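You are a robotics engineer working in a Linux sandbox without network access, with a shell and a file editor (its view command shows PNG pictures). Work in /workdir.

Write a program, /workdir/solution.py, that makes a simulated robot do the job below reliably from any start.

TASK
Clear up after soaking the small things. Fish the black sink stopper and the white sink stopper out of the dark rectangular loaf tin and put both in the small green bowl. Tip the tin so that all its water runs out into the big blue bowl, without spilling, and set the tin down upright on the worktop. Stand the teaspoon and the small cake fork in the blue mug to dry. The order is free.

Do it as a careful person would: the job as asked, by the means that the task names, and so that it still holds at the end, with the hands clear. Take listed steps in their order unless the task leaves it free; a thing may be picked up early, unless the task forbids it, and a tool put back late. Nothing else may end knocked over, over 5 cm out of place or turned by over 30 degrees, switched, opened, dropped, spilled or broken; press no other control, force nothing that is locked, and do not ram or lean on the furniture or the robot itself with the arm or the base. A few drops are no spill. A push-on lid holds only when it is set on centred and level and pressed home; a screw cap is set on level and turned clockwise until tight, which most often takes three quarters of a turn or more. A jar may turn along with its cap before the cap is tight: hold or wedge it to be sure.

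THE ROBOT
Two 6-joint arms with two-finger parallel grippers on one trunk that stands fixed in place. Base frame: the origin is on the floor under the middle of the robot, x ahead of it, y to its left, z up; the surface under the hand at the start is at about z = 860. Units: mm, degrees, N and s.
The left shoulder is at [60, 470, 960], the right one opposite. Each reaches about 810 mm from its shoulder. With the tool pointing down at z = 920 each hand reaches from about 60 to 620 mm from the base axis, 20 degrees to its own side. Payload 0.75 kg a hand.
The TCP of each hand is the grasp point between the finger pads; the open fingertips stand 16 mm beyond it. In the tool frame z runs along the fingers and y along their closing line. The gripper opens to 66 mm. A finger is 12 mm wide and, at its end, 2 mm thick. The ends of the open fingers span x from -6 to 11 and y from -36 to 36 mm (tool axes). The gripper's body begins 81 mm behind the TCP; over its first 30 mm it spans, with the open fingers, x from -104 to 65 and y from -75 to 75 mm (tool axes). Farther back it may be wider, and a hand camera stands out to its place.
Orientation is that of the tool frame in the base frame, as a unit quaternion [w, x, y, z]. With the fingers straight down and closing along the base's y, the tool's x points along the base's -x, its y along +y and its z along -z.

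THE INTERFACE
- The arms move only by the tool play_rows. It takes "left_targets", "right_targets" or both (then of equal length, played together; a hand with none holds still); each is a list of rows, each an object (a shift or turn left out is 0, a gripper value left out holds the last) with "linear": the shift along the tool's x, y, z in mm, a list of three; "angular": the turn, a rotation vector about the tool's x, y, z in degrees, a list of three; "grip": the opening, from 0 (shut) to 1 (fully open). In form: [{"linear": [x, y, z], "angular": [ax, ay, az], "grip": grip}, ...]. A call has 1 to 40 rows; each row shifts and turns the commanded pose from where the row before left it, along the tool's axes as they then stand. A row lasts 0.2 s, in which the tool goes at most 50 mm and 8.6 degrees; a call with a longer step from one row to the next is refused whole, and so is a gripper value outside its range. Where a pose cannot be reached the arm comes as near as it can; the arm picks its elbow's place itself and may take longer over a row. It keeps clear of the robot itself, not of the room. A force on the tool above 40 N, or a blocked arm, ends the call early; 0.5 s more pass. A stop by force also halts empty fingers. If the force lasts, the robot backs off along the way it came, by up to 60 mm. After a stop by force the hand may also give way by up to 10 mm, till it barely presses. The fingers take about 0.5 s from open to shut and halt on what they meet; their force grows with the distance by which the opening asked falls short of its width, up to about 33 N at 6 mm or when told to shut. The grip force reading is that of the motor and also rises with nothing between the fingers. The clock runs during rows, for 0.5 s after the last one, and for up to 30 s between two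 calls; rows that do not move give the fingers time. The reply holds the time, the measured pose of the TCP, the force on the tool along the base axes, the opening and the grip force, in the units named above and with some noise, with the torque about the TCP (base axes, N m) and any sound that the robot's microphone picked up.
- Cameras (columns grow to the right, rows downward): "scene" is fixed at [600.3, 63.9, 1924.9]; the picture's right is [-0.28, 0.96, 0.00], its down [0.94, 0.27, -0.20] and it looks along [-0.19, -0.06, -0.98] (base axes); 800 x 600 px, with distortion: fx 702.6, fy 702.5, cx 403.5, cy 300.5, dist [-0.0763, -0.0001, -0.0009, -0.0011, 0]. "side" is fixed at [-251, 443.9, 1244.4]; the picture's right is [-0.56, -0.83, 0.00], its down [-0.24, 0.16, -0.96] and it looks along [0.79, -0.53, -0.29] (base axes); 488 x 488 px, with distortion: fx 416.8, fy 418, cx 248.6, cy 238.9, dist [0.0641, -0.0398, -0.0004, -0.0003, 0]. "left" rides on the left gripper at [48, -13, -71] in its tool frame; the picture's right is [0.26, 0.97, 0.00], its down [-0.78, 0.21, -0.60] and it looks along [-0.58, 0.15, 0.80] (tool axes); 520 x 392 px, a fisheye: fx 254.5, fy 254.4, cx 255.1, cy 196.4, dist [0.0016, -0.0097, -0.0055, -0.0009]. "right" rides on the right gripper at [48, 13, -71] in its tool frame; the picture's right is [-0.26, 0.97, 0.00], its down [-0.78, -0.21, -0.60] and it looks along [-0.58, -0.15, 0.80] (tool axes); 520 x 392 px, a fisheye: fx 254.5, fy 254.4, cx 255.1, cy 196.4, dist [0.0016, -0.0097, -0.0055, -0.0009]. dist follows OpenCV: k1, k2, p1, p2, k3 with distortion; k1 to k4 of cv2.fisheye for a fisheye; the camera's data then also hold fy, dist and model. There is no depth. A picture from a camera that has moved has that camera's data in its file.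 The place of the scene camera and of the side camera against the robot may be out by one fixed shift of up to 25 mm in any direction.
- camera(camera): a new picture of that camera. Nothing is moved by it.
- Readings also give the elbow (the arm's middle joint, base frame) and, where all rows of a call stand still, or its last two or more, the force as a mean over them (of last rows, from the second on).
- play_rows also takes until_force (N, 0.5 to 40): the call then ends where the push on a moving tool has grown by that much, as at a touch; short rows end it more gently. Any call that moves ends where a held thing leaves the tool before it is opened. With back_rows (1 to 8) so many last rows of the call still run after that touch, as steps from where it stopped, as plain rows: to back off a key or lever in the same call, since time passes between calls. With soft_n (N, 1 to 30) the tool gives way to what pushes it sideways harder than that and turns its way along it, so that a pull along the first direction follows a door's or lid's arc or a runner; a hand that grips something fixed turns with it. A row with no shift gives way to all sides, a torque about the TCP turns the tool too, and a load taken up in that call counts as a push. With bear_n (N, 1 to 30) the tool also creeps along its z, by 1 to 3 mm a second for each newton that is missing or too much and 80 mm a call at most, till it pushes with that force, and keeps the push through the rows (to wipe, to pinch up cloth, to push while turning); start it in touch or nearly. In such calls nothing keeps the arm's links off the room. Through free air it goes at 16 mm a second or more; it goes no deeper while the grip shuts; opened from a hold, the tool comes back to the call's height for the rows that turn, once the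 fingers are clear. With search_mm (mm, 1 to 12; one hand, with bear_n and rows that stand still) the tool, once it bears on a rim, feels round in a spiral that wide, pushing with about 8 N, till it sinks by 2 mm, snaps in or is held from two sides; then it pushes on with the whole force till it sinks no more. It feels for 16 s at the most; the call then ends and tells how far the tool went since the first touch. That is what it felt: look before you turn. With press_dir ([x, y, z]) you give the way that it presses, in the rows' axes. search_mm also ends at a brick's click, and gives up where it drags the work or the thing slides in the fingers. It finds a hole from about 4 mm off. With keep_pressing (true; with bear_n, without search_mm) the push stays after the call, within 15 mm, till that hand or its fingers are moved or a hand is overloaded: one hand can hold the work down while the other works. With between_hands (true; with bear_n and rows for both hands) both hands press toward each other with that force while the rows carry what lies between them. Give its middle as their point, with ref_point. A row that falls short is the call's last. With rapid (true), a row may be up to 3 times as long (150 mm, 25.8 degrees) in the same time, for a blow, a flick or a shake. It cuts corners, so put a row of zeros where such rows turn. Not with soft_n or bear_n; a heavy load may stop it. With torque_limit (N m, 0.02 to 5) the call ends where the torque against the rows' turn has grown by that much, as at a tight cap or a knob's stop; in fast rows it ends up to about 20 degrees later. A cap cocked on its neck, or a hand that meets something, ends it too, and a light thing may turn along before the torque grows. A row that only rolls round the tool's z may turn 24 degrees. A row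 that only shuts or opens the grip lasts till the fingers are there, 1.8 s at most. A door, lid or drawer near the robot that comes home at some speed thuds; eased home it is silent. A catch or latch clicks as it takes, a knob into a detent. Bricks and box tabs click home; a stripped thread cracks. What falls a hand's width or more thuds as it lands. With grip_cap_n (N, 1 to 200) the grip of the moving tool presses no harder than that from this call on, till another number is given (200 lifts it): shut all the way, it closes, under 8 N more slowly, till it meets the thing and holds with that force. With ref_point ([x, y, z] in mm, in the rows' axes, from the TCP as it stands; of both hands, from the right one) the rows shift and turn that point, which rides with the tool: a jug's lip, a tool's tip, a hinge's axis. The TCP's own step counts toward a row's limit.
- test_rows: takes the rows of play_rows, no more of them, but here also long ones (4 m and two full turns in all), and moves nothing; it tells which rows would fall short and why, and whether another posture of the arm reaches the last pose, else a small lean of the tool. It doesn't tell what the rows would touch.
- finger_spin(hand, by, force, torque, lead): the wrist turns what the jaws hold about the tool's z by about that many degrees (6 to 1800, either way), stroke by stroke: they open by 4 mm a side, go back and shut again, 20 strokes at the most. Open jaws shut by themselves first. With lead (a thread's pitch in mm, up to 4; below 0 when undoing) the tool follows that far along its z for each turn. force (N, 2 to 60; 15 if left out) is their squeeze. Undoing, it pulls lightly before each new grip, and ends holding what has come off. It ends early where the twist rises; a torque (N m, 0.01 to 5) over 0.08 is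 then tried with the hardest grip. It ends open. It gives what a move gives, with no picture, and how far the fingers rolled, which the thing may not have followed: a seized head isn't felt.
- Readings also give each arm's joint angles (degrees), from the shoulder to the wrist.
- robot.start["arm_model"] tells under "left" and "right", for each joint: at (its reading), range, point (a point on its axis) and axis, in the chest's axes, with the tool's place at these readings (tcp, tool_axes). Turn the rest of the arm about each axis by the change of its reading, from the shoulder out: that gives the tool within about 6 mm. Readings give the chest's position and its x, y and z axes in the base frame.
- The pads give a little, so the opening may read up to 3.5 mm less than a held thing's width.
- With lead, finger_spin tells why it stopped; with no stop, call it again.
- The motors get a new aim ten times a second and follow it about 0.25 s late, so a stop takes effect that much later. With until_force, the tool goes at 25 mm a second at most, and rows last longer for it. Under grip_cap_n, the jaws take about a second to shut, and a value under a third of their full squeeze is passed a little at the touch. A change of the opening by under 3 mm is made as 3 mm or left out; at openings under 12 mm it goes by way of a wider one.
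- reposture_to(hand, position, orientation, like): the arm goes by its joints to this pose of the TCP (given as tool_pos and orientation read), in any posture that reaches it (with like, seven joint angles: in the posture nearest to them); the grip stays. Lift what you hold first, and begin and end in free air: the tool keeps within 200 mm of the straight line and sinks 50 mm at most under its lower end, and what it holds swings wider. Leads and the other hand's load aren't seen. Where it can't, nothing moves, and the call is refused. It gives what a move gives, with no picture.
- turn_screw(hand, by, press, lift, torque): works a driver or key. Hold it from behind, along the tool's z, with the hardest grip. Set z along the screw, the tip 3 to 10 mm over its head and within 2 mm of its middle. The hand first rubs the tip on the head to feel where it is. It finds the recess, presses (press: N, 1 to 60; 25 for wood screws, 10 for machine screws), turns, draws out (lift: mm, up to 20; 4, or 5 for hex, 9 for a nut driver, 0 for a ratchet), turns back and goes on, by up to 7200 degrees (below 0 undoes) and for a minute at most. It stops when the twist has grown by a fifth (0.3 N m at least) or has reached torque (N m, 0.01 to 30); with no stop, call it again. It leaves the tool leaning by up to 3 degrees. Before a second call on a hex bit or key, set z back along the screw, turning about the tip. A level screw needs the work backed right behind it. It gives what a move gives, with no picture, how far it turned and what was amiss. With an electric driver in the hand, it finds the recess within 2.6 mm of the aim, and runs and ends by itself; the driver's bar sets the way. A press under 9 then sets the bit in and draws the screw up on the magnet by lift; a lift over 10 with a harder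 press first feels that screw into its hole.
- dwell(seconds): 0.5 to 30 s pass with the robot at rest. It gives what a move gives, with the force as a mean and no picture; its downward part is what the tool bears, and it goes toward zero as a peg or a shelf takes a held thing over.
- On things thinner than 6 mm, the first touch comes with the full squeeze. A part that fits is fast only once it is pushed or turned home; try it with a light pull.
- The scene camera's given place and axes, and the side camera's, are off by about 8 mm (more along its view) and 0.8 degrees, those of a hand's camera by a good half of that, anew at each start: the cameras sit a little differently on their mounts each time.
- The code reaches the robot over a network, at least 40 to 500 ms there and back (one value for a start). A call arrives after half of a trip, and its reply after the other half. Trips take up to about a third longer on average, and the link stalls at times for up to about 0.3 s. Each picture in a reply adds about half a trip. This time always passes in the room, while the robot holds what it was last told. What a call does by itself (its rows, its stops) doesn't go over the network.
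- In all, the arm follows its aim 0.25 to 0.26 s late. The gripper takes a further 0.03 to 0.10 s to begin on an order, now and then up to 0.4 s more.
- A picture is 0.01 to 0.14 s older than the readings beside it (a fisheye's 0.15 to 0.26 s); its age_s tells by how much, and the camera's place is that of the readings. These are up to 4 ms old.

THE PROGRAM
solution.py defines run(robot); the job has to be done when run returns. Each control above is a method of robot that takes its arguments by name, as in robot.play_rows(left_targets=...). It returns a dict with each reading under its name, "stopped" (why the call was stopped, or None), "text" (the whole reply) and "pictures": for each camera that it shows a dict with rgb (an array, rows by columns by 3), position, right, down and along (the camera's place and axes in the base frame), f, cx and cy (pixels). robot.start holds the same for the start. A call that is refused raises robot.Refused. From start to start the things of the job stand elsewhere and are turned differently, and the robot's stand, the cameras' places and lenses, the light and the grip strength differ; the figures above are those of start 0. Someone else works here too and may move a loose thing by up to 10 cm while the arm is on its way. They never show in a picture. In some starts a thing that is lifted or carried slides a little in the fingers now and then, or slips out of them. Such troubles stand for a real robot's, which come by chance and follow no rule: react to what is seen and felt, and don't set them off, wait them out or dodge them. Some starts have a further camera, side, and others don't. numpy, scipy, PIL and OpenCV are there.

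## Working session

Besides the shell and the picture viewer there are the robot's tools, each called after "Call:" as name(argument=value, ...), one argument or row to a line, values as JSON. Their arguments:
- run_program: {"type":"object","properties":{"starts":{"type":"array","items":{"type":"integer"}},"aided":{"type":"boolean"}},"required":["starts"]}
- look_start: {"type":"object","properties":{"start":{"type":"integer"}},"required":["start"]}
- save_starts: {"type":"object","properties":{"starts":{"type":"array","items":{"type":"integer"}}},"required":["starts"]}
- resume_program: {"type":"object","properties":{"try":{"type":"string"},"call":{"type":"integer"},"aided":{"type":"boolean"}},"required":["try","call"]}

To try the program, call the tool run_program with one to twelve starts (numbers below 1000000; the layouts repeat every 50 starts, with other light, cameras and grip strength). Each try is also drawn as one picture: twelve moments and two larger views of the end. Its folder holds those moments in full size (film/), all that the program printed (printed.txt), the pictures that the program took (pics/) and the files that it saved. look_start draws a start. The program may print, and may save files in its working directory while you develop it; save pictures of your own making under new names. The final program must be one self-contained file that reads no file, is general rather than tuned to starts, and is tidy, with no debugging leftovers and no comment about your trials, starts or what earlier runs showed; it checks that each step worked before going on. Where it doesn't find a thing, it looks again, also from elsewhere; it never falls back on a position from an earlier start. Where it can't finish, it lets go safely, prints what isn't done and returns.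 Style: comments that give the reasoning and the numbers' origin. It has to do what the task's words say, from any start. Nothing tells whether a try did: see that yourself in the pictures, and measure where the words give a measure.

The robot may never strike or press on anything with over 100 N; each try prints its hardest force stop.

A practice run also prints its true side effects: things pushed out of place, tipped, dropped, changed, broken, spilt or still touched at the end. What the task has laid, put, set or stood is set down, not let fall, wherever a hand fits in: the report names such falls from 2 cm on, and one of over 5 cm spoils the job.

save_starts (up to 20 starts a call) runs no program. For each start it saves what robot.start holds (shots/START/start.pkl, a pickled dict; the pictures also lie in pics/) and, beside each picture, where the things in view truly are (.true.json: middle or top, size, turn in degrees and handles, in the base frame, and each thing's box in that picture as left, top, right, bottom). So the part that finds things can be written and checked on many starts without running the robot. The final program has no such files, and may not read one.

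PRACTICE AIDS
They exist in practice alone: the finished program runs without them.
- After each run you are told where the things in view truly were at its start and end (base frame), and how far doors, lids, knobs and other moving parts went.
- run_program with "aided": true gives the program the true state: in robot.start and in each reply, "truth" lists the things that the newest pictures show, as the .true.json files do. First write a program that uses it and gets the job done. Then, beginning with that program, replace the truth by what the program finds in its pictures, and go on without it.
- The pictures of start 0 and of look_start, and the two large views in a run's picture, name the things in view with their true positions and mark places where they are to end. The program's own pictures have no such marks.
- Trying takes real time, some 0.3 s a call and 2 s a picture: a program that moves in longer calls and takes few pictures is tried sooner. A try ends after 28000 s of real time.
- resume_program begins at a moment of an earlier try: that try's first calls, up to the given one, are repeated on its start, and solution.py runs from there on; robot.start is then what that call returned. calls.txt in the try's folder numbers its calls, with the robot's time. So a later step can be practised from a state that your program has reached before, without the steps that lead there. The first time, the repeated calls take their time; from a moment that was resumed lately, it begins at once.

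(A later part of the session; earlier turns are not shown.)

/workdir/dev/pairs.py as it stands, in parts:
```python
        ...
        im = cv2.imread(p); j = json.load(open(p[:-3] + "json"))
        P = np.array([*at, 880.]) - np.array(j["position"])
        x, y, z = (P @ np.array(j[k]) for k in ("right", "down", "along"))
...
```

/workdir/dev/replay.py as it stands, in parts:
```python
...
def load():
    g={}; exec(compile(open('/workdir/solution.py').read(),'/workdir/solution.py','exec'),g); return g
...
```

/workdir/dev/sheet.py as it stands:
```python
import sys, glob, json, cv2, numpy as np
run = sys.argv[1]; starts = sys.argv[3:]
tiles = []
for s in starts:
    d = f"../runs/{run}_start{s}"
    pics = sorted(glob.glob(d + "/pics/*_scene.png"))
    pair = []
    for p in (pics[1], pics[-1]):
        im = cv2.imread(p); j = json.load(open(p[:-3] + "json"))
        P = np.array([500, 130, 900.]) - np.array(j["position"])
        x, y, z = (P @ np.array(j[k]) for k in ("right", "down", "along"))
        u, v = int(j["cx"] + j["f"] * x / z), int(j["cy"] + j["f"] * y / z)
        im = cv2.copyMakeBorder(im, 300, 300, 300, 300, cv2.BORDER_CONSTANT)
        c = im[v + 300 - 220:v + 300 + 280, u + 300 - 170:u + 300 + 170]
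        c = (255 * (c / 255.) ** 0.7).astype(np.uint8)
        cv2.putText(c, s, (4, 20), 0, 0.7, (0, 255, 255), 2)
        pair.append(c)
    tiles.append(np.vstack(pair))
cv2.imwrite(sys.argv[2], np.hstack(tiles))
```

View /workdir/dev/pairs.png

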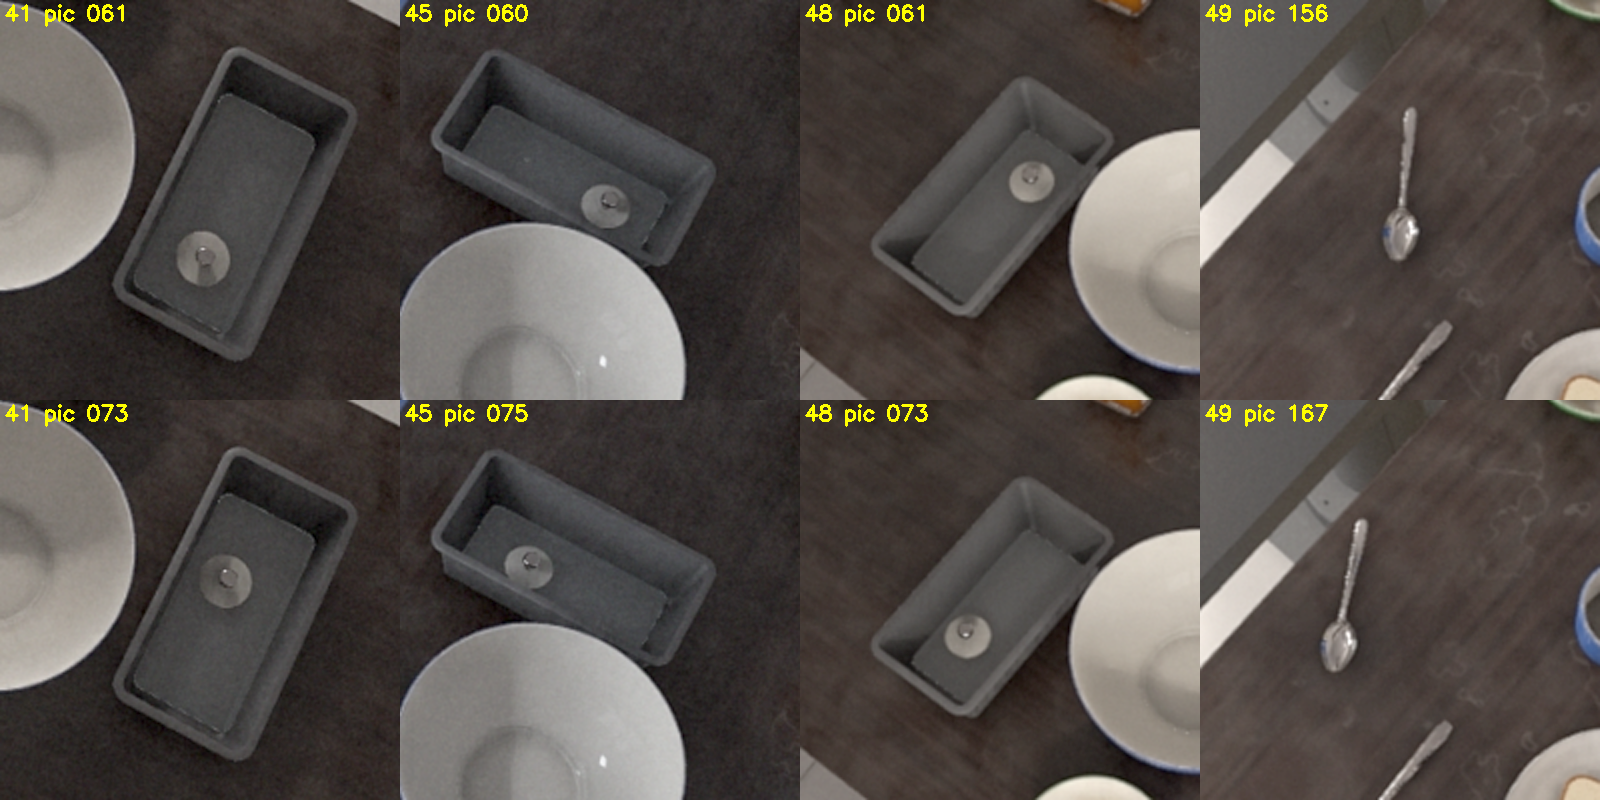

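Call:
run_program(
  starts=[1003,2117,3228,4334,5441,6546,7609,8712,9825,10931,11038,12149],
)

```text
start 1003: the program ran to its end; ended at 430 s after 209 calls; force stops 0; side effects: none; picture: runs/042_start1003/film.png
truly, at the start (base frame, mm): sink stopper middle [480.0, 330.0, 877.0], turned -90.0 degrees; cereal bowl middle [363.0, 14.0, 894.0], turned -2.0 degrees; sink stopper middle [580.0, 330.0, 877.0], turned -90.0 degrees; loaf tin middle [530.0, 330.0, 895.0], turned 0.0 degrees; serving bowl middle [595.0, 120.0, 910.0], turned -90.0 degrees; dark worktop top [660.0, 100.0, 860.0], turned -90.0 degrees; teaspoon middle [366.0, -102.0, 867.0], turned -2.0 degrees; blue mug top [550.0, -60.0, 867.0], turned 0.0 degrees; cake fork middle [490.0, -289.0, 863.0], turned 0.0 degrees; tumbler middle [430.0, -650.0, 906.0], turned -90.0 degrees; kitchen scale tare button middle [524.0, -685.0, 879.0], slid to -0.0 (shut 0.0, open 2.0)
truly, at the end (base frame, mm): sink stopper middle [378.0, 27.0, 885.0], turned -150.0 degrees; cereal bowl middle [363.0, 14.0, 894.0], turned -2.0 degrees; sink stopper middle [345.0, 2.0, 889.0], turned -163.0 degrees; loaf tin middle [530.0, 348.0, 895.0], turned 1.0 degrees; serving bowl middle [595.0, 120.0, 910.0], turned -90.0 degrees; dark worktop top [660.0, 100.0, 860.0], turned -90.0 degrees; teaspoon middle [561.0, -42.0, 931.0], turned -153.0 degrees; blue mug top [550.0, -60.0, 867.0], turned 0.0 degrees; cake fork middle [548.0, -49.0, 925.0], turned 4.0 degrees; tumbler middle [430.0, -650.0, 906.0], turned -90.0 degrees; kitchen scale tare button middle [524.0, -685.0, 879.0], slid to -0.0 (shut 0.0, open 2.0); kitchen scale middle [610.0, -630.0, 869.0], turned -90.0 degrees
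truly, parts that move: kitchen scale tare button slides from 0 (shut) to 2 (open) mm: -0 at the start, -0 to -0 on the way, -0 at the end; right base cupboard door turns from 0 (shut) to 108 (open) degrees: 0 at the start, 0 to 0 on the way, 0 at the end; toaster browning dial turns from 0 (shut) to 250 (open) degrees: 100 at the start, 100 to 100 on the way, 100 at the end; toaster lever slides from 0 (shut) to 76 (open) mm: -0 at the start, -0 to -0 on the way, -0 at the end; toaster cancel button slides from 0 (shut) to 2 (open) mm: -0 at the start, -0 to -0 on the way, -0 at the end; kettle lid turns from 0 (shut) to 82 (open) degrees: -0 at the start, -0 to -0 on the way, -0 at the end; kettle switch turns from 0 (shut) to 14 (open) degrees: 0 at the start, 0 to 0 on the way, 0 at the end; top drawer slides from 0 (shut) to 595 (open) mm: 0 at the start, 0 to 0 on the way, 0 at the end
spoon: the fingers didn't get hold of the spoon
All done.

start 2117: the program ran to its end; ended at 405 s after 193 calls; force stops 0; side effects: none; picture: runs/042_start2117/film.png
truly, at the start (base frame, mm): sink stopper middle [430.0, 330.0, 877.0], turned -90.0 degrees; cereal bowl middle [300.0, 73.0, 894.0], turned 173.0 degrees; sink stopper middle [530.0, 330.0, 877.0], turned -90.0 degrees; loaf tin middle [480.0, 330.0, 895.0], turned 0.0 degrees; serving bowl middle [545.0, 120.0, 910.0], turned -90.0 degrees; dark worktop top [610.0, 100.0, 860.0], turned -90.0 degrees; teaspoon middle [345.0, -158.0, 867.0], turned 157.0 degrees; blue mug top [500.0, -60.0, 867.0], turned 0.0 degrees; cake fork middle [440.0, -289.0, 863.0], turned 0.0 degrees; tumbler middle [380.0, -650.0, 906.0], turned -90.0 degrees; kitchen scale middle [560.0, -630.0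, 869.0], turned -90.0 degrees
truly, at the end (base frame, mm): sink stopper middle [315.0, 82.0, 884.0], turned -103.0 degrees; cereal bowl middle [300.0, 73.0, 894.0], turned 173.0 degrees; sink stopper middle [282.0, 60.0, 889.0], turned 165.0 degrees; loaf tin middle [488.0, 346.0, 895.0], turned 1.0 degrees; serving bowl middle [545.0, 120.0, 910.0], turned -90.0 degrees; dark worktop top [610.0, 100.0, 860.0], turned -90.0 degrees; teaspoon middle [520.0, -57.0, 930.0], turned -170.0 degrees; blue mug top [500.0, -60.0, 867.0], turned 0.0 degrees; cake fork middle [511.0, -61.0, 927.0], turned -80.0 degrees; tumbler middle [380.0, -650.0, 906.0], turned -90.0 degrees; kitchen scale tare button middle [474.0, -685.0, 879.0], slid to -0.0 (shut 0.0, open 2.0); kitchen scale middle [560.0, -630.0, 869.0], turned -90.0 degrees
truly, parts that move: toaster browning dial turns from 0 (shut) to 250 (open) degrees: 100 at the start, 100 to 100 on the way, 100 at the end; kitchen scale tare button slides from 0 (shut) to 2 (open) mm: -0 at the start, -0 to -0 on the way, -0 at the end; right base cupboard door turns from 0 (shut) to 108 (open) degrees: 0 at the start, 0 to 0 on the way, 0 at the end; toaster cancel button slides from 0 (shut) to 2 (open) mm: -0 at the start, -0 to -0 on the way, -0 at the end; toaster lever slides from 0 (shut) to 76 (open) mm: -0 at the start, -0 to -0 on the way, -0 at the end; kettle lid turns from 0 (shut) to 82 (open) degrees: -0 at the start, -0 to -0 on the way, -0 at the end; kettle switch turns from 0 (shut) to 14 (open) degrees: 0 at the start, 0 to 0 on the way, 0 at the end
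All done.

start 3228: the program ran to its end; ended at 396 s after 198 calls; force stops 0; side effects: none; picture: runs/042_start3228/film.png
truly, at the start (base frame, mm): sink stopper middle [480.0, 330.0, 877.0], turned -90.0 degrees; cereal bowl middle [366.0, 93.0, 894.0], turned 3.0 degrees; sink stopper middle [580.0, 330.0, 877.0], turned -90.0 degrees; loaf tin middle [530.0, 330.0, 895.0], turned 0.0 degrees; serving bowl middle [595.0, 120.0, 910.0], turned -90.0 degrees; dark worktop top [660.0, 100.0, 860.0], turned -90.0 degrees; teaspoon middle [349.0, -183.0, 867.0], turned -53.0 degrees; blue mug top [550.0, -60.0, 867.0], turned 0.0 degrees; cake fork middle [490.0, -289.0, 863.0], turned 0.0 degrees; tumbler middle [430.0, -650.0, 906.0], turned -90.0 degrees
truly, at the end (base frame, mm): sink stopper middle [378.0, 107.0, 884.0], turned -103.0 degrees; cereal bowl middle [366.0, 93.0, 894.0], turned 3.0 degrees; sink stopper middle [349.0, 79.0, 889.0], turned 174.0 degrees; loaf tin middle [532.0, 347.0, 895.0], turned 1.0 degrees; serving bowl middle [595.0, 120.0, 910.0], turned -90.0 degrees; dark worktop top [660.0, 100.0, 860.0], turned -90.0 degrees; teaspoon middle [568.0, -59.0, 929.0], turned -172.0 degrees; blue mug top [550.0, -60.0, 867.0], turned 0.0 degrees; cake fork middle [559.0, -56.0, 927.0], turned -85.0 degrees; tumbler middle [430.0, -650.0, 906.0], turned -90.0 degrees
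truly, parts that move: kitchen scale tare button slides from 0 (shut) to 2 (open) mm: -0 at the start, -0 to -0 on the way, -0 at the end; toaster browning dial turns from 0 (shut) to 250 (open) degrees: 100 at the start, 100 to 100 on the way, 100 at the end; right base cupboard door turns from 0 (shut) to 108 (open) degrees: 0 at the start, 0 to 0 on the way, 0 at the end; toaster lever slides from 0 (shut) to 76 (open) mm: -0 at the start, -0 to -0 on the way, -0 at the end; toaster cancel button slides from 0 (shut) to 2 (open) mm: -0 at the start, -0 to -0 on the way, -0 at the end; kettle lid turns from 0 (shut) to 82 (open) degrees: -0 at the start, -0 to -0 on the way, -0 at the end; kettle switch turns from 0 (shut) to 14 (open) degrees: 0 at the start, 0 to 0 on the way, 0 at the end
All done.

start 4334: the program ran to its end; ended at 471 s after 201 calls; force stops 0; side effects: none; picture: runs/042_start4334/film.png
truly, at the start (base frame, mm): sink stopper middle [430.0, 380.0, 877.0], turned -90.0 degrees; cereal bowl middle [304.0, 206.0, 894.0], turned -14.0 degrees; sink stopper middle [530.0, 380.0, 877.0], turned -90.0 degrees; loaf tin middle [480.0, 380.0, 895.0], turned 0.0 degrees; serving bowl middle [545.0, 170.0, 910.0], turned -90.0 degrees; dark worktop top [610.0, 150.0, 860.0], turned -90.0 degrees; teaspoon middle [380.0, -70.0, 867.0], turned -56.0 degrees; blue mug top [500.0, -10.0, 867.0], turned 0.0 degrees; cake fork middle [440.0, -239.0, 863.0], turned 0.0 degrees; tumbler middle [380.0, -600.0, 906.0], turned -90.0 degrees; kitchen scale tare button middle [474.0, -635.0, 879.0], slid to -0.0 (shut 0.0, open 2.0); kitchen scale middle [560.0, -580.0, 869.0], turned -90.0 degrees
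truly, at the end (base frame, mm): sink stopper middle [315.0, 220.0, 884.0], turned -147.0 degrees; cereal bowl middle [304.0, 206.0, 894.0], turned -14.0 degrees; sink stopper middle [290.0, 192.0, 888.0], turned -106.0 degrees; loaf tin middle [486.0, 397.0, 895.0], turned 0.0 degrees; serving bowl middle [545.0, 170.0, 910.0], turned -90.0 degrees; dark worktop top [610.0, 150.0, 860.0], turned -90.0 degrees; teaspoon middle [516.0, -14.0, 928.0], turned 149.0 degrees; blue mug top [500.0, -10.0, 867.0], turned 0.0 degrees; cake fork middle [507.0, -6.0, 928.0], turned -82.0 degrees; tumbler middle [380.0, -600.0, 906.0], turned -90.0 degrees; kitchen scale tare button middle [474.0, -635.0, 879.0], slid to -0.0 (shut 0.0, open 2.0); kitchen scale middle [560.0, -580.0, 869.0], turned -90.0 degrees
truly, parts that move: kitchen scale tare button slides from 0 (shut) to 2 (open) mm: -0 at the start, -0 to -0 on the way, -0 at the end; top drawer slides from 0 (shut) to 595 (open) mm: 0 at the start, 0 to 0 on the way, 0 at the end; toaster browning dial turns from 0 (shut) to 250 (open) degrees: 100 at the start, 100 to 100 on the way, 100 at the end; right base cupboard door turns from 0 (shut) to 108 (open) degrees: 0 at the start, 0 to 0 on the way, 0 at the end; toaster cancel button slides from 0 (shut) to 2 (open) mm: -0 at the start, -0 to -0 on the way, -0 at the end; toaster lever slides from 0 (shut) to 76 (open) mm: -0 at the start, -0 to -0 on the way, -0 at the end; kettle lid turns from 0 (shut) to 82 (open) degrees: -0 at the start, -0 to -0 on the way, -0 at the end; kettle switch turns from 0 (shut) to 14 (open) degrees: 0 at the start, 0 to 0 on the way, 0 at the end
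spoon: the spoon isn't where it was
All done.

start 5441: the program ran to its end; ended at 473 s after 191 calls; force stops 0; side effects: none; picture: runs/042_start5441/film.png
truly, at the start (base frame, mm): sink stopper middle [530.0, 380.0, 877.0], turned -90.0 degrees; cereal bowl middle [402.0, 146.0, 894.0], turned -169.0 degrees; sink stopper middle [630.0, 380.0, 877.0], turned -90.0 degrees; loaf tin middle [580.0, 380.0, 895.0], turned 0.0 degrees; serving bowl middle [645.0, 170.0, 910.0], turned -90.0 degrees; dark worktop top [710.0, 150.0, 860.0], turned -90.0 degrees; teaspoon middle [441.0, -43.0, 867.0], turned -97.0 degrees; blue mug top [557.0, -41.0, 867.0], turned -93.0 degrees; cake fork middle [540.0, -239.0, 863.0], turned 0.0 degrees; tumbler middle [480.0, -600.0, 906.0], turned -90.0 degrees; kitchen scale tare button middle [574.0, -635.0, 879.0], slid to -0.0 (shut 0.0, open 2.0)
truly, at the end (base frame, mm): sink stopper middle [419.0, 161.0, 886.0], turned -89.0 degrees; cereal bowl middle [402.0, 146.0, 894.0], turned -169.0 degrees; sink stopper middle [387.0, 129.0, 886.0], turned 147.0 degrees; loaf tin middle [583.0, 397.0, 895.0], turned 1.0 degrees; serving bowl middle [645.0, 170.0, 910.0], turned -90.0 degrees; dark worktop top [710.0, 150.0, 860.0], turned -90.0 degrees; teaspoon middle [575.0, -42.0, 928.0], turned -164.0 degrees; blue mug top [557.0, -41.0, 867.0], turned -93.0 degrees; cake fork middle [567.0, -35.0, 927.0], turned -91.0 degrees; tumbler middle [480.0, -600.0, 906.0], turned -90.0 degrees; kitchen scale tare button middle [574.0, -635.0, 879.0], slid to -0.0 (shut 0.0, open 2.0)
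truly, parts that move: kitchen scale tare button slides from 0 (shut) to 2 (open) mm: -0 at the start, -0 to -0 on the way, -0 at the end; toaster browning dial turns from 0 (shut) to 250 (open) degrees: 100 at the start, 100 to 100 on the way, 100 at the end; right base cupboard door turns from 0 (shut) to 108 (open) degrees: 0 at the start, 0 to 0 on the way, 0 at the end; toaster lever slides from 0 (shut) to 76 (open) mm: -0 at the start, -0 to -0 on the way, -0 at the end; toaster cancel button slides from 0 (shut) to 2 (open) mm: -0 at the start, -0 to -0 on the way, -0 at the end; kettle lid turns from 0 (shut) to 82 (open) degrees: -0 at the start, -0 to -0 on the way, -0 at the end; kettle switch turns from 0 (shut) to 14 (open) degrees: 0 at the start, 0 to 0 on the way, 0 at the end; top drawer slides from 0 (shut) to 595 (open) mm: 0 at the start, 0 to 0 on the way, 0 at the end
All done.

start 6546: the program ran to its end; ended at 415 s after 190 calls; force stops 0; side effects: none; picture: runs/042_start6546/film.png
truly, at the start (base frame, mm): sink stopper middle [430.0, 180.0, 877.0], turned -90.0 degrees; cereal bowl middle [320.0, -86.0, 894.0], turned 95.0 degrees; sink stopper middle [530.0, 180.0, 877.0], turned -90.0 degrees; loaf tin middle [480.0, 180.0, 895.0], turned 0.0 degrees; serving bowl middle [545.0, -30.0, 910.0], turned -90.0 degrees; dark worktop top [610.0, -50.0, 860.0], turned -90.0 degrees; teaspoon middle [366.0, -419.0, 867.0], turned 82.0 degrees; blue mug top [500.0, -210.0, 867.0], turned 0.0 degrees; cake fork middle [440.0, -439.0, 863.0], turned 0.0 degrees; mug middle [518.0, -210.0, 907.0], turned 0.0 degrees; toaster browning dial middle [612.0, 550.0, 898.0], turned to 100.0 degrees (shut 0.0, open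 250.0)
truly, at the end (base frame, mm): sink stopper middle [337.0, -80.0, 884.0], turned -157.0 degrees; cereal bowl middle [320.0, -86.0, 894.0], turned 95.0 degrees; sink stopper middle [300.0, -96.0, 889.0], turned -110.0 degrees; loaf tin middle [477.0, 195.0, 895.0], turned 1.0 degrees; serving bowl middle [545.0, -30.0, 910.0], turned -90.0 degrees; dark worktop top [610.0, -50.0, 860.0], turned -90.0 degrees; teaspoon middle [505.0, -190.0, 930.0], turned -108.0 degrees; blue mug top [500.0, -210.0, 867.0], turned 0.0 degrees; cake fork middle [498.0, -194.0, 930.0], turned -41.0 degrees; tumbler middle [380.0, -800.0, 906.0], turned -90.0 degrees
truly, parts that move: toaster browning dial turns from 0 (shut) to 250 (open) degrees: 100 at the start, 100 to 100 on the way, 100 at the end; toaster lever slides from 0 (shut) to 76 (open) mm: -0 at the start, -0 to -0 on the way, -0 at the end; toaster cancel button slides from 0 (shut) to 2 (open) mm: -0 at the start, -0 to -0 on the way, -0 at the end; kettle switch turns from 0 (shut) to 14 (open) degrees: 0 at the start, 0 to 0 on the way, 0 at the end; kitchen scale tare button slides from 0 (shut) to 2 (open) mm: -0 at the start, -0 to -0 on the way, -0 at the end; right base cupboard door turns from 0 (shut) to 108 (open) degrees: 0 at the start, 0 to 0 on the way, 0 at the end; kettle lid turns from 0 (shut) to 82 (open) degrees: -0 at the start, -0 to -0 on the way, -0 at the end
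All done.

start 7609: the program ran to its end; ended at 374 s after 192 calls; force stops 0; side effects: none; picture: runs/042_start7609/film.png
truly, at the start (base frame, mm): sink stopper middle [430.0, 380.0, 877.0], turned -90.0 degrees; cereal bowl middle [317.0, 198.0, 894.0], turned -93.0 degrees; sink stopper middle [530.0, 380.0, 877.0], turned -90.0 degrees; loaf tin middle [480.0, 380.0, 895.0], turned 0.0 degrees; serving bowl middle [545.0, 170.0, 910.0], turned -90.0 degrees; dark worktop top [610.0, 150.0, 860.0], turned -90.0 degrees; teaspoon middle [378.0, 36.0, 867.0], turned 98.0 degrees; blue mug top [500.0, -10.0, 867.0], turned 0.0 degrees; cake fork middle [440.0, -239.0, 863.0], turned 0.0 degrees; tumbler middle [380.0, -600.0, 906.0], turned -90.0 degrees; kitchen scale tare button middle [474.0, -635.0, 879.0], slid to -0.0 (shut 0.0, open 2.0); kitchen scale middle [560.0, -580.0, 869.0], turned -90.0 degrees
truly, at the end (base frame, mm): sink stopper middle [331.0, 209.0, 884.0], turned -153.0 degrees; cereal bowl middle [317.0, 198.0, 894.0], turned -93.0 degrees; sink stopper middle [300.0, 183.0, 890.0], turned -108.0 degrees; loaf tin middle [482.0, 397.0, 895.0], turned 0.0 degrees; serving bowl middle [545.0, 170.0, 910.0], turned -90.0 degrees; dark worktop top [610.0, 150.0, 860.0], turned -90.0 degrees; teaspoon middle [509.0, 13.0, 932.0], turned -107.0 degrees; blue mug top [500.0, -10.0, 867.0], turned 0.0 degrees; cake fork middle [512.0, -2.0, 927.0], turned -49.0 degrees; tumbler middle [380.0, -600.0, 906.0], turned -90.0 degrees; kitchen scale tare button middle [474.0, -635.0, 879.0], slid to -0.0 (shut 0.0, open 2.0); kitchen scale middle [560.0, -580.0, 869.0], turned -90.0 degrees
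truly, parts that move: kitchen scale tare button slides from 0 (shut) to 2 (open) mm: -0 at the start, -0 to -0 on the way, -0 at the end; toaster browning dial turns from 0 (shut) to 250 (open) degrees: 100 at the start, 100 to 100 on the way, 100 at the end; top drawer slides from 0 (shut) to 595 (open) mm: 0 at the start, 0 to 0 on the way, 0 at the end; right base cupboard door turns from 0 (shut) to 108 (open) degrees: 0 at the start, 0 to 0 on the way, 0 at the end; toaster cancel button slides from 0 (shut) to 2 (open) mm: -0 at the start, -0 to -0 on the way, -0 at the end; toaster lever slides from 0 (shut) to 76 (open) mm: -0 at the start, -0 to -0 on the way, -0 at the end; kettle switch turns from 0 (shut) to 14 (open) degrees: 0 at the start, 0 to 0 on the way, 0 at the end; kettle lid turns from 0 (shut) to 82 (open) degrees: -0 at the start, -0 to -0 on the way, -0 at the end
All done.

start 8712: the program ran to its end; ended at 550 s after 239 calls; force stops 0; side effects: none; picture: runs/042_start8712/film.png
truly, at the start (base frame, mm): sink stopper middle [480.0, 330.0, 877.0], turned -90.0 degrees; cereal bowl middle [364.0, 107.0, 894.0], turned -84.0 degrees; sink stopper middle [580.0, 330.0, 877.0], turned -90.0 degrees; loaf tin middle [530.0, 330.0, 895.0], turned 0.0 degrees; serving bowl middle [595.0, 120.0, 910.0], turned -90.0 degrees; dark worktop top [660.0, 100.0, 860.0], turned -90.0 degrees; teaspoon middle [465.0, -91.0, 867.0], turned -77.0 degrees; blue mug top [550.0, -60.0, 867.0], turned 0.0 degrees; cake fork middle [490.0, -289.0, 863.0], turned 0.0 degrees; tumbler middle [430.0, -650.0, 906.0], turned -90.0 degrees; kitchen scale tare button middle [524.0, -685.0, 879.0], slid to -0.0 (shut 0.0, open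 2.0); kitchen scale middle [610.0, -630.0, 869.0], turned -90.0 degrees
truly, at the end (base frame, mm): sink stopper middle [376.0, 120.0, 884.0], turned -155.0 degrees; cereal bowl middle [364.0, 107.0, 894.0], turned -84.0 degrees; sink stopper middle [347.0, 92.0, 890.0], turned 174.0 degrees; loaf tin middle [532.0, 346.0, 895.0], turned 0.0 degrees; serving bowl middle [595.0, 120.0, 910.0], turned -90.0 degrees; dark worktop top [660.0, 100.0, 860.0], turned -90.0 degrees; teaspoon middle [565.0, -53.0, 929.0], turned -160.0 degrees; blue mug top [548.0, -61.0, 867.0], turned 0.0 degrees; cake fork middle [556.0, -59.0, 926.0], turned -78.0 degrees; tumbler middle [430.0, -650.0, 906.0], turned -90.0 degrees; kitchen scale tare button middle [524.0, -685.0, 879.0], slid to -0.0 (shut 0.0, open 2.0)
truly, parts that move: kitchen scale tare button slides from 0 (shut) to 2 (open) mm: -0 at the start, -0 to -0 on the way, -0 at the end; toaster browning dial turns from 0 (shut) to 250 (open) degrees: 100 at the start, 100 to 100 on the way, 100 at the end; right base cupboard door turns from 0 (shut) to 108 (open) degrees: 0 at the start, 0 to 0 on the way, 0 at the end; toaster lever slides from 0 (shut) to 76 (open) mm: -0 at the start, -0 to -0 on the way, -0 at the end; toaster cancel button slides from 0 (shut) to 2 (open) mm: -0 at the start, -0 to -0 on the way, -0 at the end; kettle lid turns from 0 (shut) to 82 (open) degrees: -0 at the start, -0 to -0 on the way, -0 at the end; kettle switch turns from 0 (shut) to 14 (open) degrees: 0 at the start, 0 to 0 on the way, 0 at the end; top drawer slides from 0 (shut) to 595 (open) mm: 0 at the start, 0 to 0 on the way, 0 at the end
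spoon: the mug isn't where it was
All done.

start 9825: the program ran to its end; ended at 458 s after 189 calls; force stops 0; side effects: none; picture: runs/042_start9825/film.png
truly, at the start (base frame, mm): sink stopper middle [430.0, 330.0, 877.0], turned -90.0 degrees; cereal bowl middle [309.0, -11.0, 894.0], turned -2.0 degrees; sink stopper middle [530.0, 330.0, 877.0], turned -90.0 degrees; loaf tin middle [480.0, 330.0, 895.0], turned 0.0 degrees; serving bowl middle [530.0, 114.0, 910.0], turned 0.0 degrees; dark worktop top [610.0, 100.0, 860.0], turned -90.0 degrees; teaspoon middle [337.0, -177.0, 867.0], turned -61.0 degrees; blue mug top [500.0, -60.0, 867.0], turned 0.0 degrees; cake fork middle [440.0, -289.0, 863.0], turned 0.0 degrees; tumbler middle [380.0, -650.0, 906.0], turned -90.0 degrees; kitchen scale tare button middle [474.0, -685.0, 879.0], slid to -0.0 (shut 0.0, open 2.0); kitchen scale middle [560.0, -630.0, 869.0], turned -90.0 degrees
truly, at the end (base frame, mm): sink stopper middle [326.0, -1.0, 885.0], turned -150.0 degrees; cereal bowl middle [309.0, -11.0, 894.0], turned -2.0 degrees; sink stopper middle [293.0, -20.0, 887.0], turned -163.0 degrees; loaf tin middle [480.0, 340.0, 895.0], turned 0.0 degrees; serving bowl middle [530.0, 114.0, 910.0], turned 0.0 degrees; dark worktop top [610.0, 100.0, 860.0], turned -90.0 degrees; teaspoon middle [501.0, -45.0, 928.0], turned -93.0 degrees; blue mug top [500.0, -60.0, 867.0], turned 0.0 degrees; cake fork middle [510.0, -52.0, 928.0], turned 2.0 degrees; tumbler middle [380.0, -650.0, 906.0], turned -90.0 degrees; kitchen scale tare button middle [474.0, -685.0, 879.0], slid to -0.0 (shut 0.0, open 2.0); kitchen scale middle [560.0, -630.0, 869.0], turned -90.0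 degrees
truly, parts that move: kitchen scale tare button slides from 0 (shut) to 2 (open) mm: -0 at the start, -0 to -0 on the way, -0 at the end; toaster browning dial turns from 0 (shut) to 250 (open) degrees: 100 at the start, 100 to 100 on the way, 100 at the end; right base cupboard door turns from 0 (shut) to 108 (open) degrees: 0 at the start, 0 to 0 on the way, 0 at the end; toaster cancel button slides from 0 (shut) to 2 (open) mm: -0 at the start, -0 to -0 on the way, -0 at the end; toaster lever slides from 0 (shut) to 76 (open) mm: -0 at the start, -0 to -0 on the way, -0 at the end; kettle lid turns from 0 (shut) to 82 (open) degrees: -0 at the start, -0 to -0 on the way, -0 at the end; kettle switch turns from 0 (shut) to 14 (open) degrees: 0 at the start, 0 to 0 on the way, 0 at the end; top drawer slides from 0 (shut) to 595 (open) mm: 0 at the start, 0 to 0 on the way, 0 at the end
All done.

start 10931: the program ran to its end; ended at 381 s after 193 calls; force stops 0; side effects: none; picture: runs/042_start10931/film.png
truly, at the start (base frame, mm): sink stopper middle [480.0, 330.0, 877.0], turned -90.0 degrees; cereal bowl middle [366.0, 129.0, 894.0], turned 6.0 degrees; sink stopper middle [580.0, 330.0, 877.0], turned -90.0 degrees; loaf tin middle [530.0, 330.0, 895.0], turned 0.0 degrees; serving bowl middle [595.0, 120.0, 910.0], turned -90.0 degrees; dark worktop top [660.0, 100.0, 860.0], turned -90.0 degrees; teaspoon middle [411.0, -82.0, 867.0], turned -105.0 degrees; blue mug top [550.0, -60.0, 867.0], turned 0.0 degrees; cake fork middle [490.0, -289.0, 863.0], turned 0.0 degrees; tumbler middle [430.0, -650.0, 906.0], turned -90.0 degrees; kitchen scale tare button middle [524.0, -685.0, 879.0], slid to -0.0 (shut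 0.0, open 2.0)
truly, at the end (base frame, mm): sink stopper middle [378.0, 141.0, 884.0], turned -138.0 degrees; cereal bowl middle [366.0, 129.0, 894.0], turned 6.0 degrees; sink stopper middle [350.0, 112.0, 890.0], turned 176.0 degrees; loaf tin middle [531.0, 340.0, 895.0], turned 0.0 degrees; serving bowl middle [595.0, 120.0, 910.0], turned -90.0 degrees; dark worktop top [660.0, 100.0, 860.0], turned -90.0 degrees; teaspoon middle [565.0, -55.0, 928.0], turned -153.0 degrees; blue mug top [550.0, -60.0, 867.0], turned 0.0 degrees; cake fork middle [557.0, -60.0, 927.0], turned -89.0 degrees; tumbler middle [430.0, -650.0, 906.0], turned -90.0 degrees; kitchen scale tare button middle [524.0, -685.0, 879.0], slid to -0.0 (shut 0.0, open 2.0)
truly, parts that move: kitchen scale tare button slides from 0 (shut) to 2 (open) mm: -0 at the start, -0 to -0 on the way, -0 at the end; right base cupboard door turns from 0 (shut) to 108 (open) degrees: 0 at the start, 0 to 0 on the way, 0 at the end; toaster browning dial turns from 0 (shut) to 250 (open) degrees: 100 at the start, 100 to 100 on the way, 100 at the end; toaster lever slides from 0 (shut) to 76 (open) mm: -0 at the start, -0 to -0 on the way, -0 at the end; toaster cancel button slides from 0 (shut) to 2 (open) mm: -0 at the start, -0 to -0 on the way, -0 at the end; kettle lid turns from 0 (shut) to 82 (open) degrees: -0 at the start, -0 to -0 on the way, -0 at the end; kettle switch turns from 0 (shut) to 14 (open) degrees: 0 at the start, 0 to 0 on the way, 0 at the end; top drawer slides from 0 (shut) to 595 (open) mm: 0 at the start, 0 to 0 on the way, 0 at the end
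All done.

start 11038: the program ran to its end; ended at 471 s after 206 calls; force stops 0; side effects: none; picture: runs/042_start11038/film.png
truly, at the start (base frame, mm): sink stopper middle [480.0, 330.0, 877.0], turned -90.0 degrees; cereal bowl middle [350.0, 72.0, 894.0], turned 88.0 degrees; sink stopper middle [580.0, 330.0, 877.0], turned -90.0 degrees; loaf tin middle [530.0, 330.0, 895.0], turned 0.0 degrees; serving bowl middle [595.0, 120.0, 910.0], turned -90.0 degrees; dark worktop top [660.0, 100.0, 860.0], turned -90.0 degrees; teaspoon middle [394.0, -123.0, 867.0], turned -30.0 degrees; blue mug top [550.0, -60.0, 867.0], turned 0.0 degrees; cake fork middle [490.0, -289.0, 863.0], turned 0.0 degrees; tumbler middle [430.0, -650.0, 906.0], turned -90.0 degrees
truly, at the end (base frame, mm): sink stopper middle [366.0, 81.0, 884.0], turned -129.0 degrees; cereal bowl middle [350.0, 72.0, 894.0], turned 88.0 degrees; sink stopper middle [330.0, 60.0, 889.0], turned 170.0 degrees; loaf tin middle [530.0, 347.0, 895.0], turned 1.0 degrees; serving bowl middle [595.0, 120.0, 910.0], turned -90.0 degrees; dark worktop top [660.0, 100.0, 860.0], turned -90.0 degrees; teaspoon middle [567.0, -61.0, 928.0], turned -177.0 degrees; blue mug top [550.0, -60.0, 867.0], turned 0.0 degrees; cake fork middle [561.0, -53.0, 927.0], turned -96.0 degrees; tumbler middle [430.0, -650.0, 906.0], turned -90.0 degrees
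truly, parts that move: toaster browning dial turns from 0 (shut) to 250 (open) degrees: 100 at the start, 100 to 100 on the way, 100 at the end; kitchen scale tare button slides from 0 (shut) to 2 (open) mm: -0 at the start, -0 to -0 on the way, -0 at the end; right base cupboard door turns from 0 (shut) to 108 (open) degrees: 0 at the start, 0 to 0 on the way, 0 at the end; toaster lever slides from 0 (shut) to 76 (open) mm: -0 at the start, -0 to -0 on the way, -0 at the end; toaster cancel button slides from 0 (shut) to 2 (open) mm: -0 at the start, -0 to -0 on the way, -0 at the end; kettle lid turns from 0 (shut) to 82 (open) degrees: -0 at the start, -0 to -0 on the way, -0 at the end; kettle switch turns from 0 (shut) to 14 (open) degrees: 0 at the start, 0 to 0 on the way, 0 at the end
fork: the fork isn't where it was
All done.

start 12149: the program ran to its end; ended at 413 s after 193 calls; force stops 0; side effects: none; picture: runs/042_start12149/film.png
truly, at the start (base frame, mm): sink stopper middle [430.0, 280.0, 877.0], turned -90.0 degrees; cereal bowl middle [333.0, 72.0, 894.0], turned 0.0 degrees; sink stopper middle [530.0, 280.0, 877.0], turned -90.0 degrees; loaf tin middle [480.0, 280.0, 895.0], turned 0.0 degrees; serving bowl middle [545.0, 70.0, 910.0], turned -90.0 degrees; dark worktop top [610.0, 50.0, 860.0], turned -90.0 degrees; teaspoon middle [330.0, -203.0, 867.0], turned -53.0 degrees; blue mug top [500.0, -110.0, 867.0], turned 0.0 degrees; cake fork middle [440.0, -339.0, 863.0], turned 0.0 degrees; tumbler middle [380.0, -700.0, 906.0], turned -90.0 degrees; kitchen scale middle [560.0, -680.0, 869.0], turned -90.0 degrees
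truly, at the end (base frame, mm): sink stopper middle [348.0, 83.0, 884.0], turned -101.0 degrees; cereal bowl middle [333.0, 72.0, 894.0], turned 0.0 degrees; sink stopper middle [314.0, 59.0, 889.0], turned -116.0 degrees; loaf tin middle [483.0, 297.0, 895.0], turned 1.0 degrees; serving bowl middle [545.0, 70.0, 910.0], turned -90.0 degrees; dark worktop top [610.0, 50.0, 860.0], turned -90.0 degrees; teaspoon middle [517.0, -109.0, 928.0], turned -173.0 degrees; blue mug top [500.0, -110.0, 867.0], turned 0.0 degrees; cake fork middle [512.0, -116.0, 928.0], turned -59.0 degrees; tumbler middle [380.0, -700.0, 906.0], turned -90.0 degrees; kitchen scale middle [560.0, -680.0, 869.0], turned -90.0 degrees
truly, parts that move: toaster browning dial turns from 0 (shut) to 250 (open) degrees: 100 at the start, 100 to 100 on the way, 100 at the end; toaster lever slides from 0 (shut) to 76 (open) mm: -0 at the start, -0 to -0 on the way, -0 at the end; toaster cancel button slides from 0 (shut) to 2 (open) mm: -0 at the start, -0 to -0 on the way, -0 at the end; kitchen scale tare button slides from 0 (shut) to 2 (open) mm: -0 at the start, -0 to -0 on the way, -0 at the end; right base cupboard door turns from 0 (shut) to 108 (open) degrees: 0 at the start, 0 to 0 on the way, 0 at the end; kettle lid turns from 0 (shut) to 82 (open) degrees: -0 at the start, -0 to -0 on the way, -0 at the end; kettle switch turns from 0 (shut) to 14 (open) degrees: 0 at the start, 0 to 0 on the way, 0 at the end
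All done.
```

```bash
cd /workdir/dev && python3 sheet.py 042 sheet_c.png 1003 2117 3228 4334 5441 6546 && python3 sheet.py 042 sheet_d.png 7609 8712 9825 10931 11038 12149 && python3 - <<'EOF'
import cv2, numpy as np
a, b = cv2.imread("sheet_c.png")[500:], cv2.imread("sheet_d.png")[500:]
cv2.imwrite("sheet_e.png", cv2.resize(np.vstack([a, b]), None, fx=0.85, fy=0.85, interpolation=cv2.INTER_AREA))
EOF
ls ../runs/042_start8712/pics/*.png | xargs -n1 basename | sed -n '62,115p' | tr '\n' ' '; echo; ls ../runs/042_start1003/pics/*.png | xargs -n1 basename | sed -n '62,100p' | tr '\n' ' '
```

```text
154_scene.png 155_scene.png 158_right.png 160_right.png 162_right.png 170_scene.png 172_right.png 174_right.png 177_right.png 179_right.png 185_right.png 186_scene.png 188_right.png 189_scene.png 191_right.png 192_scene.png 206_scene.png 208_right.png 210_right.png 212_right.png 215_right.png 221_right.png 222_scene.png 224_right.png 225_scene.png 227_right.png 228_scene.png 230_right.png 231_scene.png 235_scene.png 236_scene.png 238_right.png 240_right.png 242_right.png 244_right.png 252_right.png 253_scene.png 255_right.png 256_scene.png 258_right.png 259_scene.png 261_right.png 262_scene.png 266_scene.png 267_scene.png 
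143_scene.png 155_scene.png 156_scene.png 158_right.png 161_right.png 163_right.png 165_right.png 166_scene.png 175_scene.png 177_right.png 179_right.png 182_right.png 184_right.png 190_right.png 191_scene.png 193_right.png 194_scene.png 196_right.png 197_scene.png 199_right.png 200_scene.png 204_scene.png 205_scene.png 207_right.png 209_right.png 211_right.png 214_right.png 220_right.png 221_scene.png 223_right.png 224_scene.png 226_right.png 227_scene.png 229_right.png 230_scene.png 234_scene.png 235_scene.png 
```

View /workdir/dev/sheet_e.png

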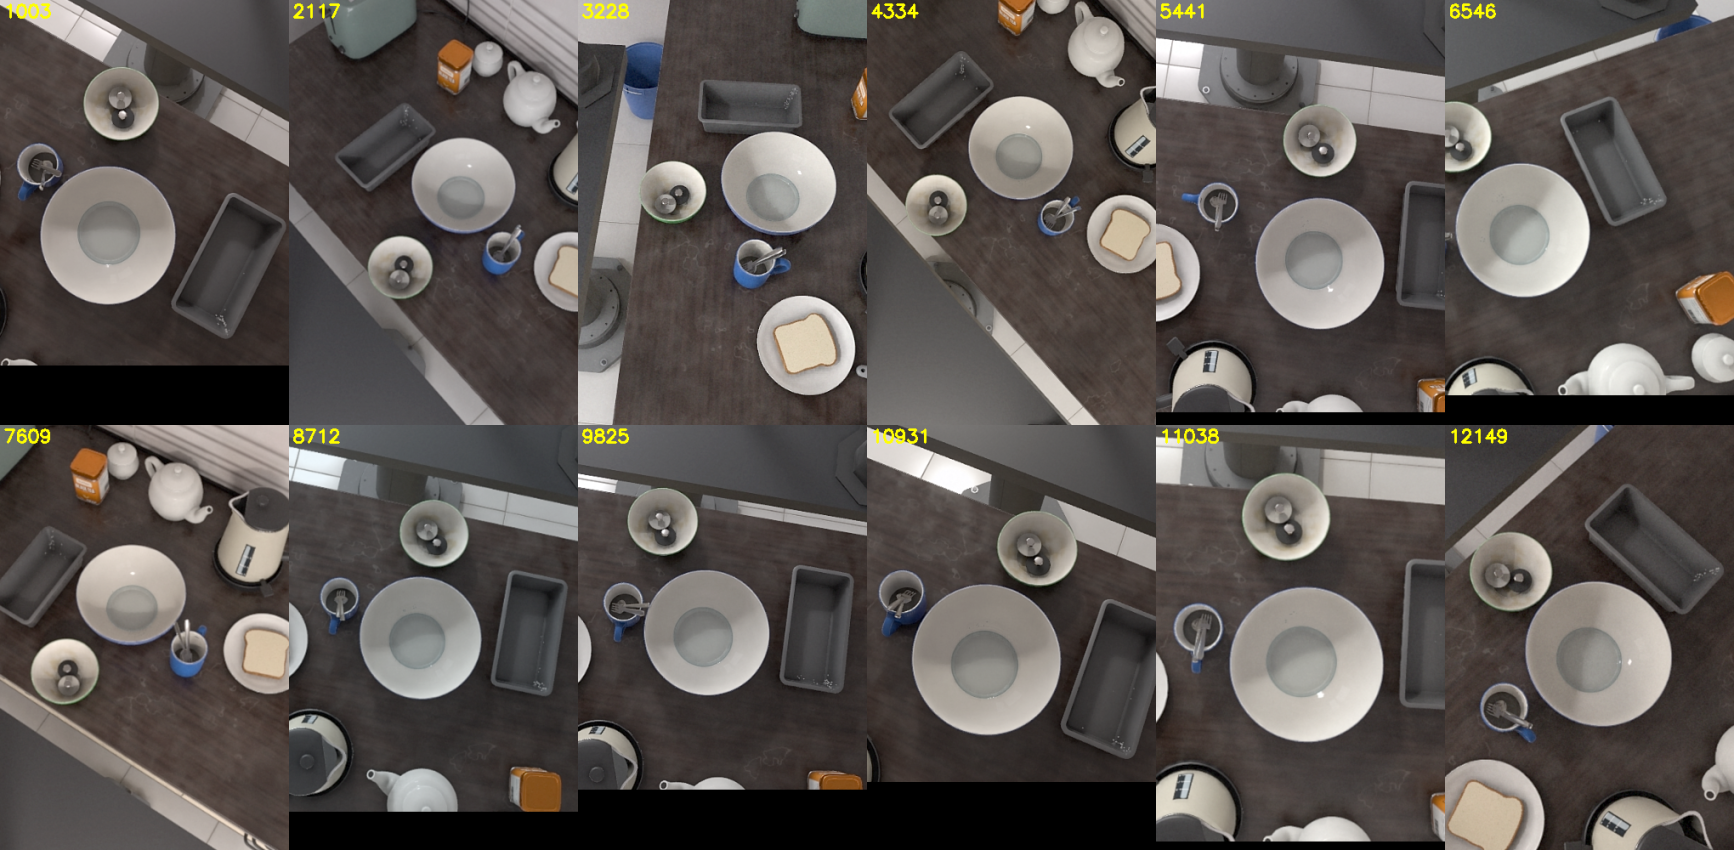

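```bash
cd /workdir/dev && python3 - <<'EOF'
import json, cv2, numpy as np
def scene(s, n, at):
    p = f"../runs/042_start{s}/pics/{n}_scene.png"
    im = cv2.imread(p); j = json.load(open(p[:-3] + "json"))
    P = np.array([*at, 920.]) - np.array(j["position"])
    x, y, z = (P @ np.array(j[k]) for k in ("right", "down", "along"))
    u, v = int(j["cx"] + j["f"] * x / z), int(j["cy"] + j["f"] * y / z)
    im = cv2.copyMakeBorder(im, 300, 300, 300, 300, cv2.BORDER_CONSTANT)
    c = cv2.resize(im[v + 200:v + 400, u + 200:u + 400], (392, 392), interpolation=cv2.INTER_CUBIC)
    return tag(c, f"{s} {n}")
def hand(s, n):
    c = cv2.imread(f"../runs/042_start{s}/pics/{n}_right.png")
    m = (c.shape[1] - c.shape[0]) // 2
    return tag(cv2.resize(c[:, m:m + c.shape[0]], (392, 392)), f"{s} {n}")
def tag(c, t):
    c = (255 * (c / 255.) ** 0.7).astype(np.uint8); cv2.putText(c, t, (4, 20), 0, 0.7, (0, 255, 255), 2); return c
at = (520, -80)
rows = [np.hstack([scene(8712, n, at) for n in ("186", "189", "192", "206")]),
        np.hstack([hand(8712, n) for n in ("179", "185", "188", "191")]),
        np.hstack([scene(1003, "156", (366, -102)), hand(1003, "165"), scene(1003, "166", (366, -102)), scene(1003, "175", (366, -102))])]
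cv2.imwrite("pairs.png", np.vstack(rows))
EOF
```

```text
(no output)
```

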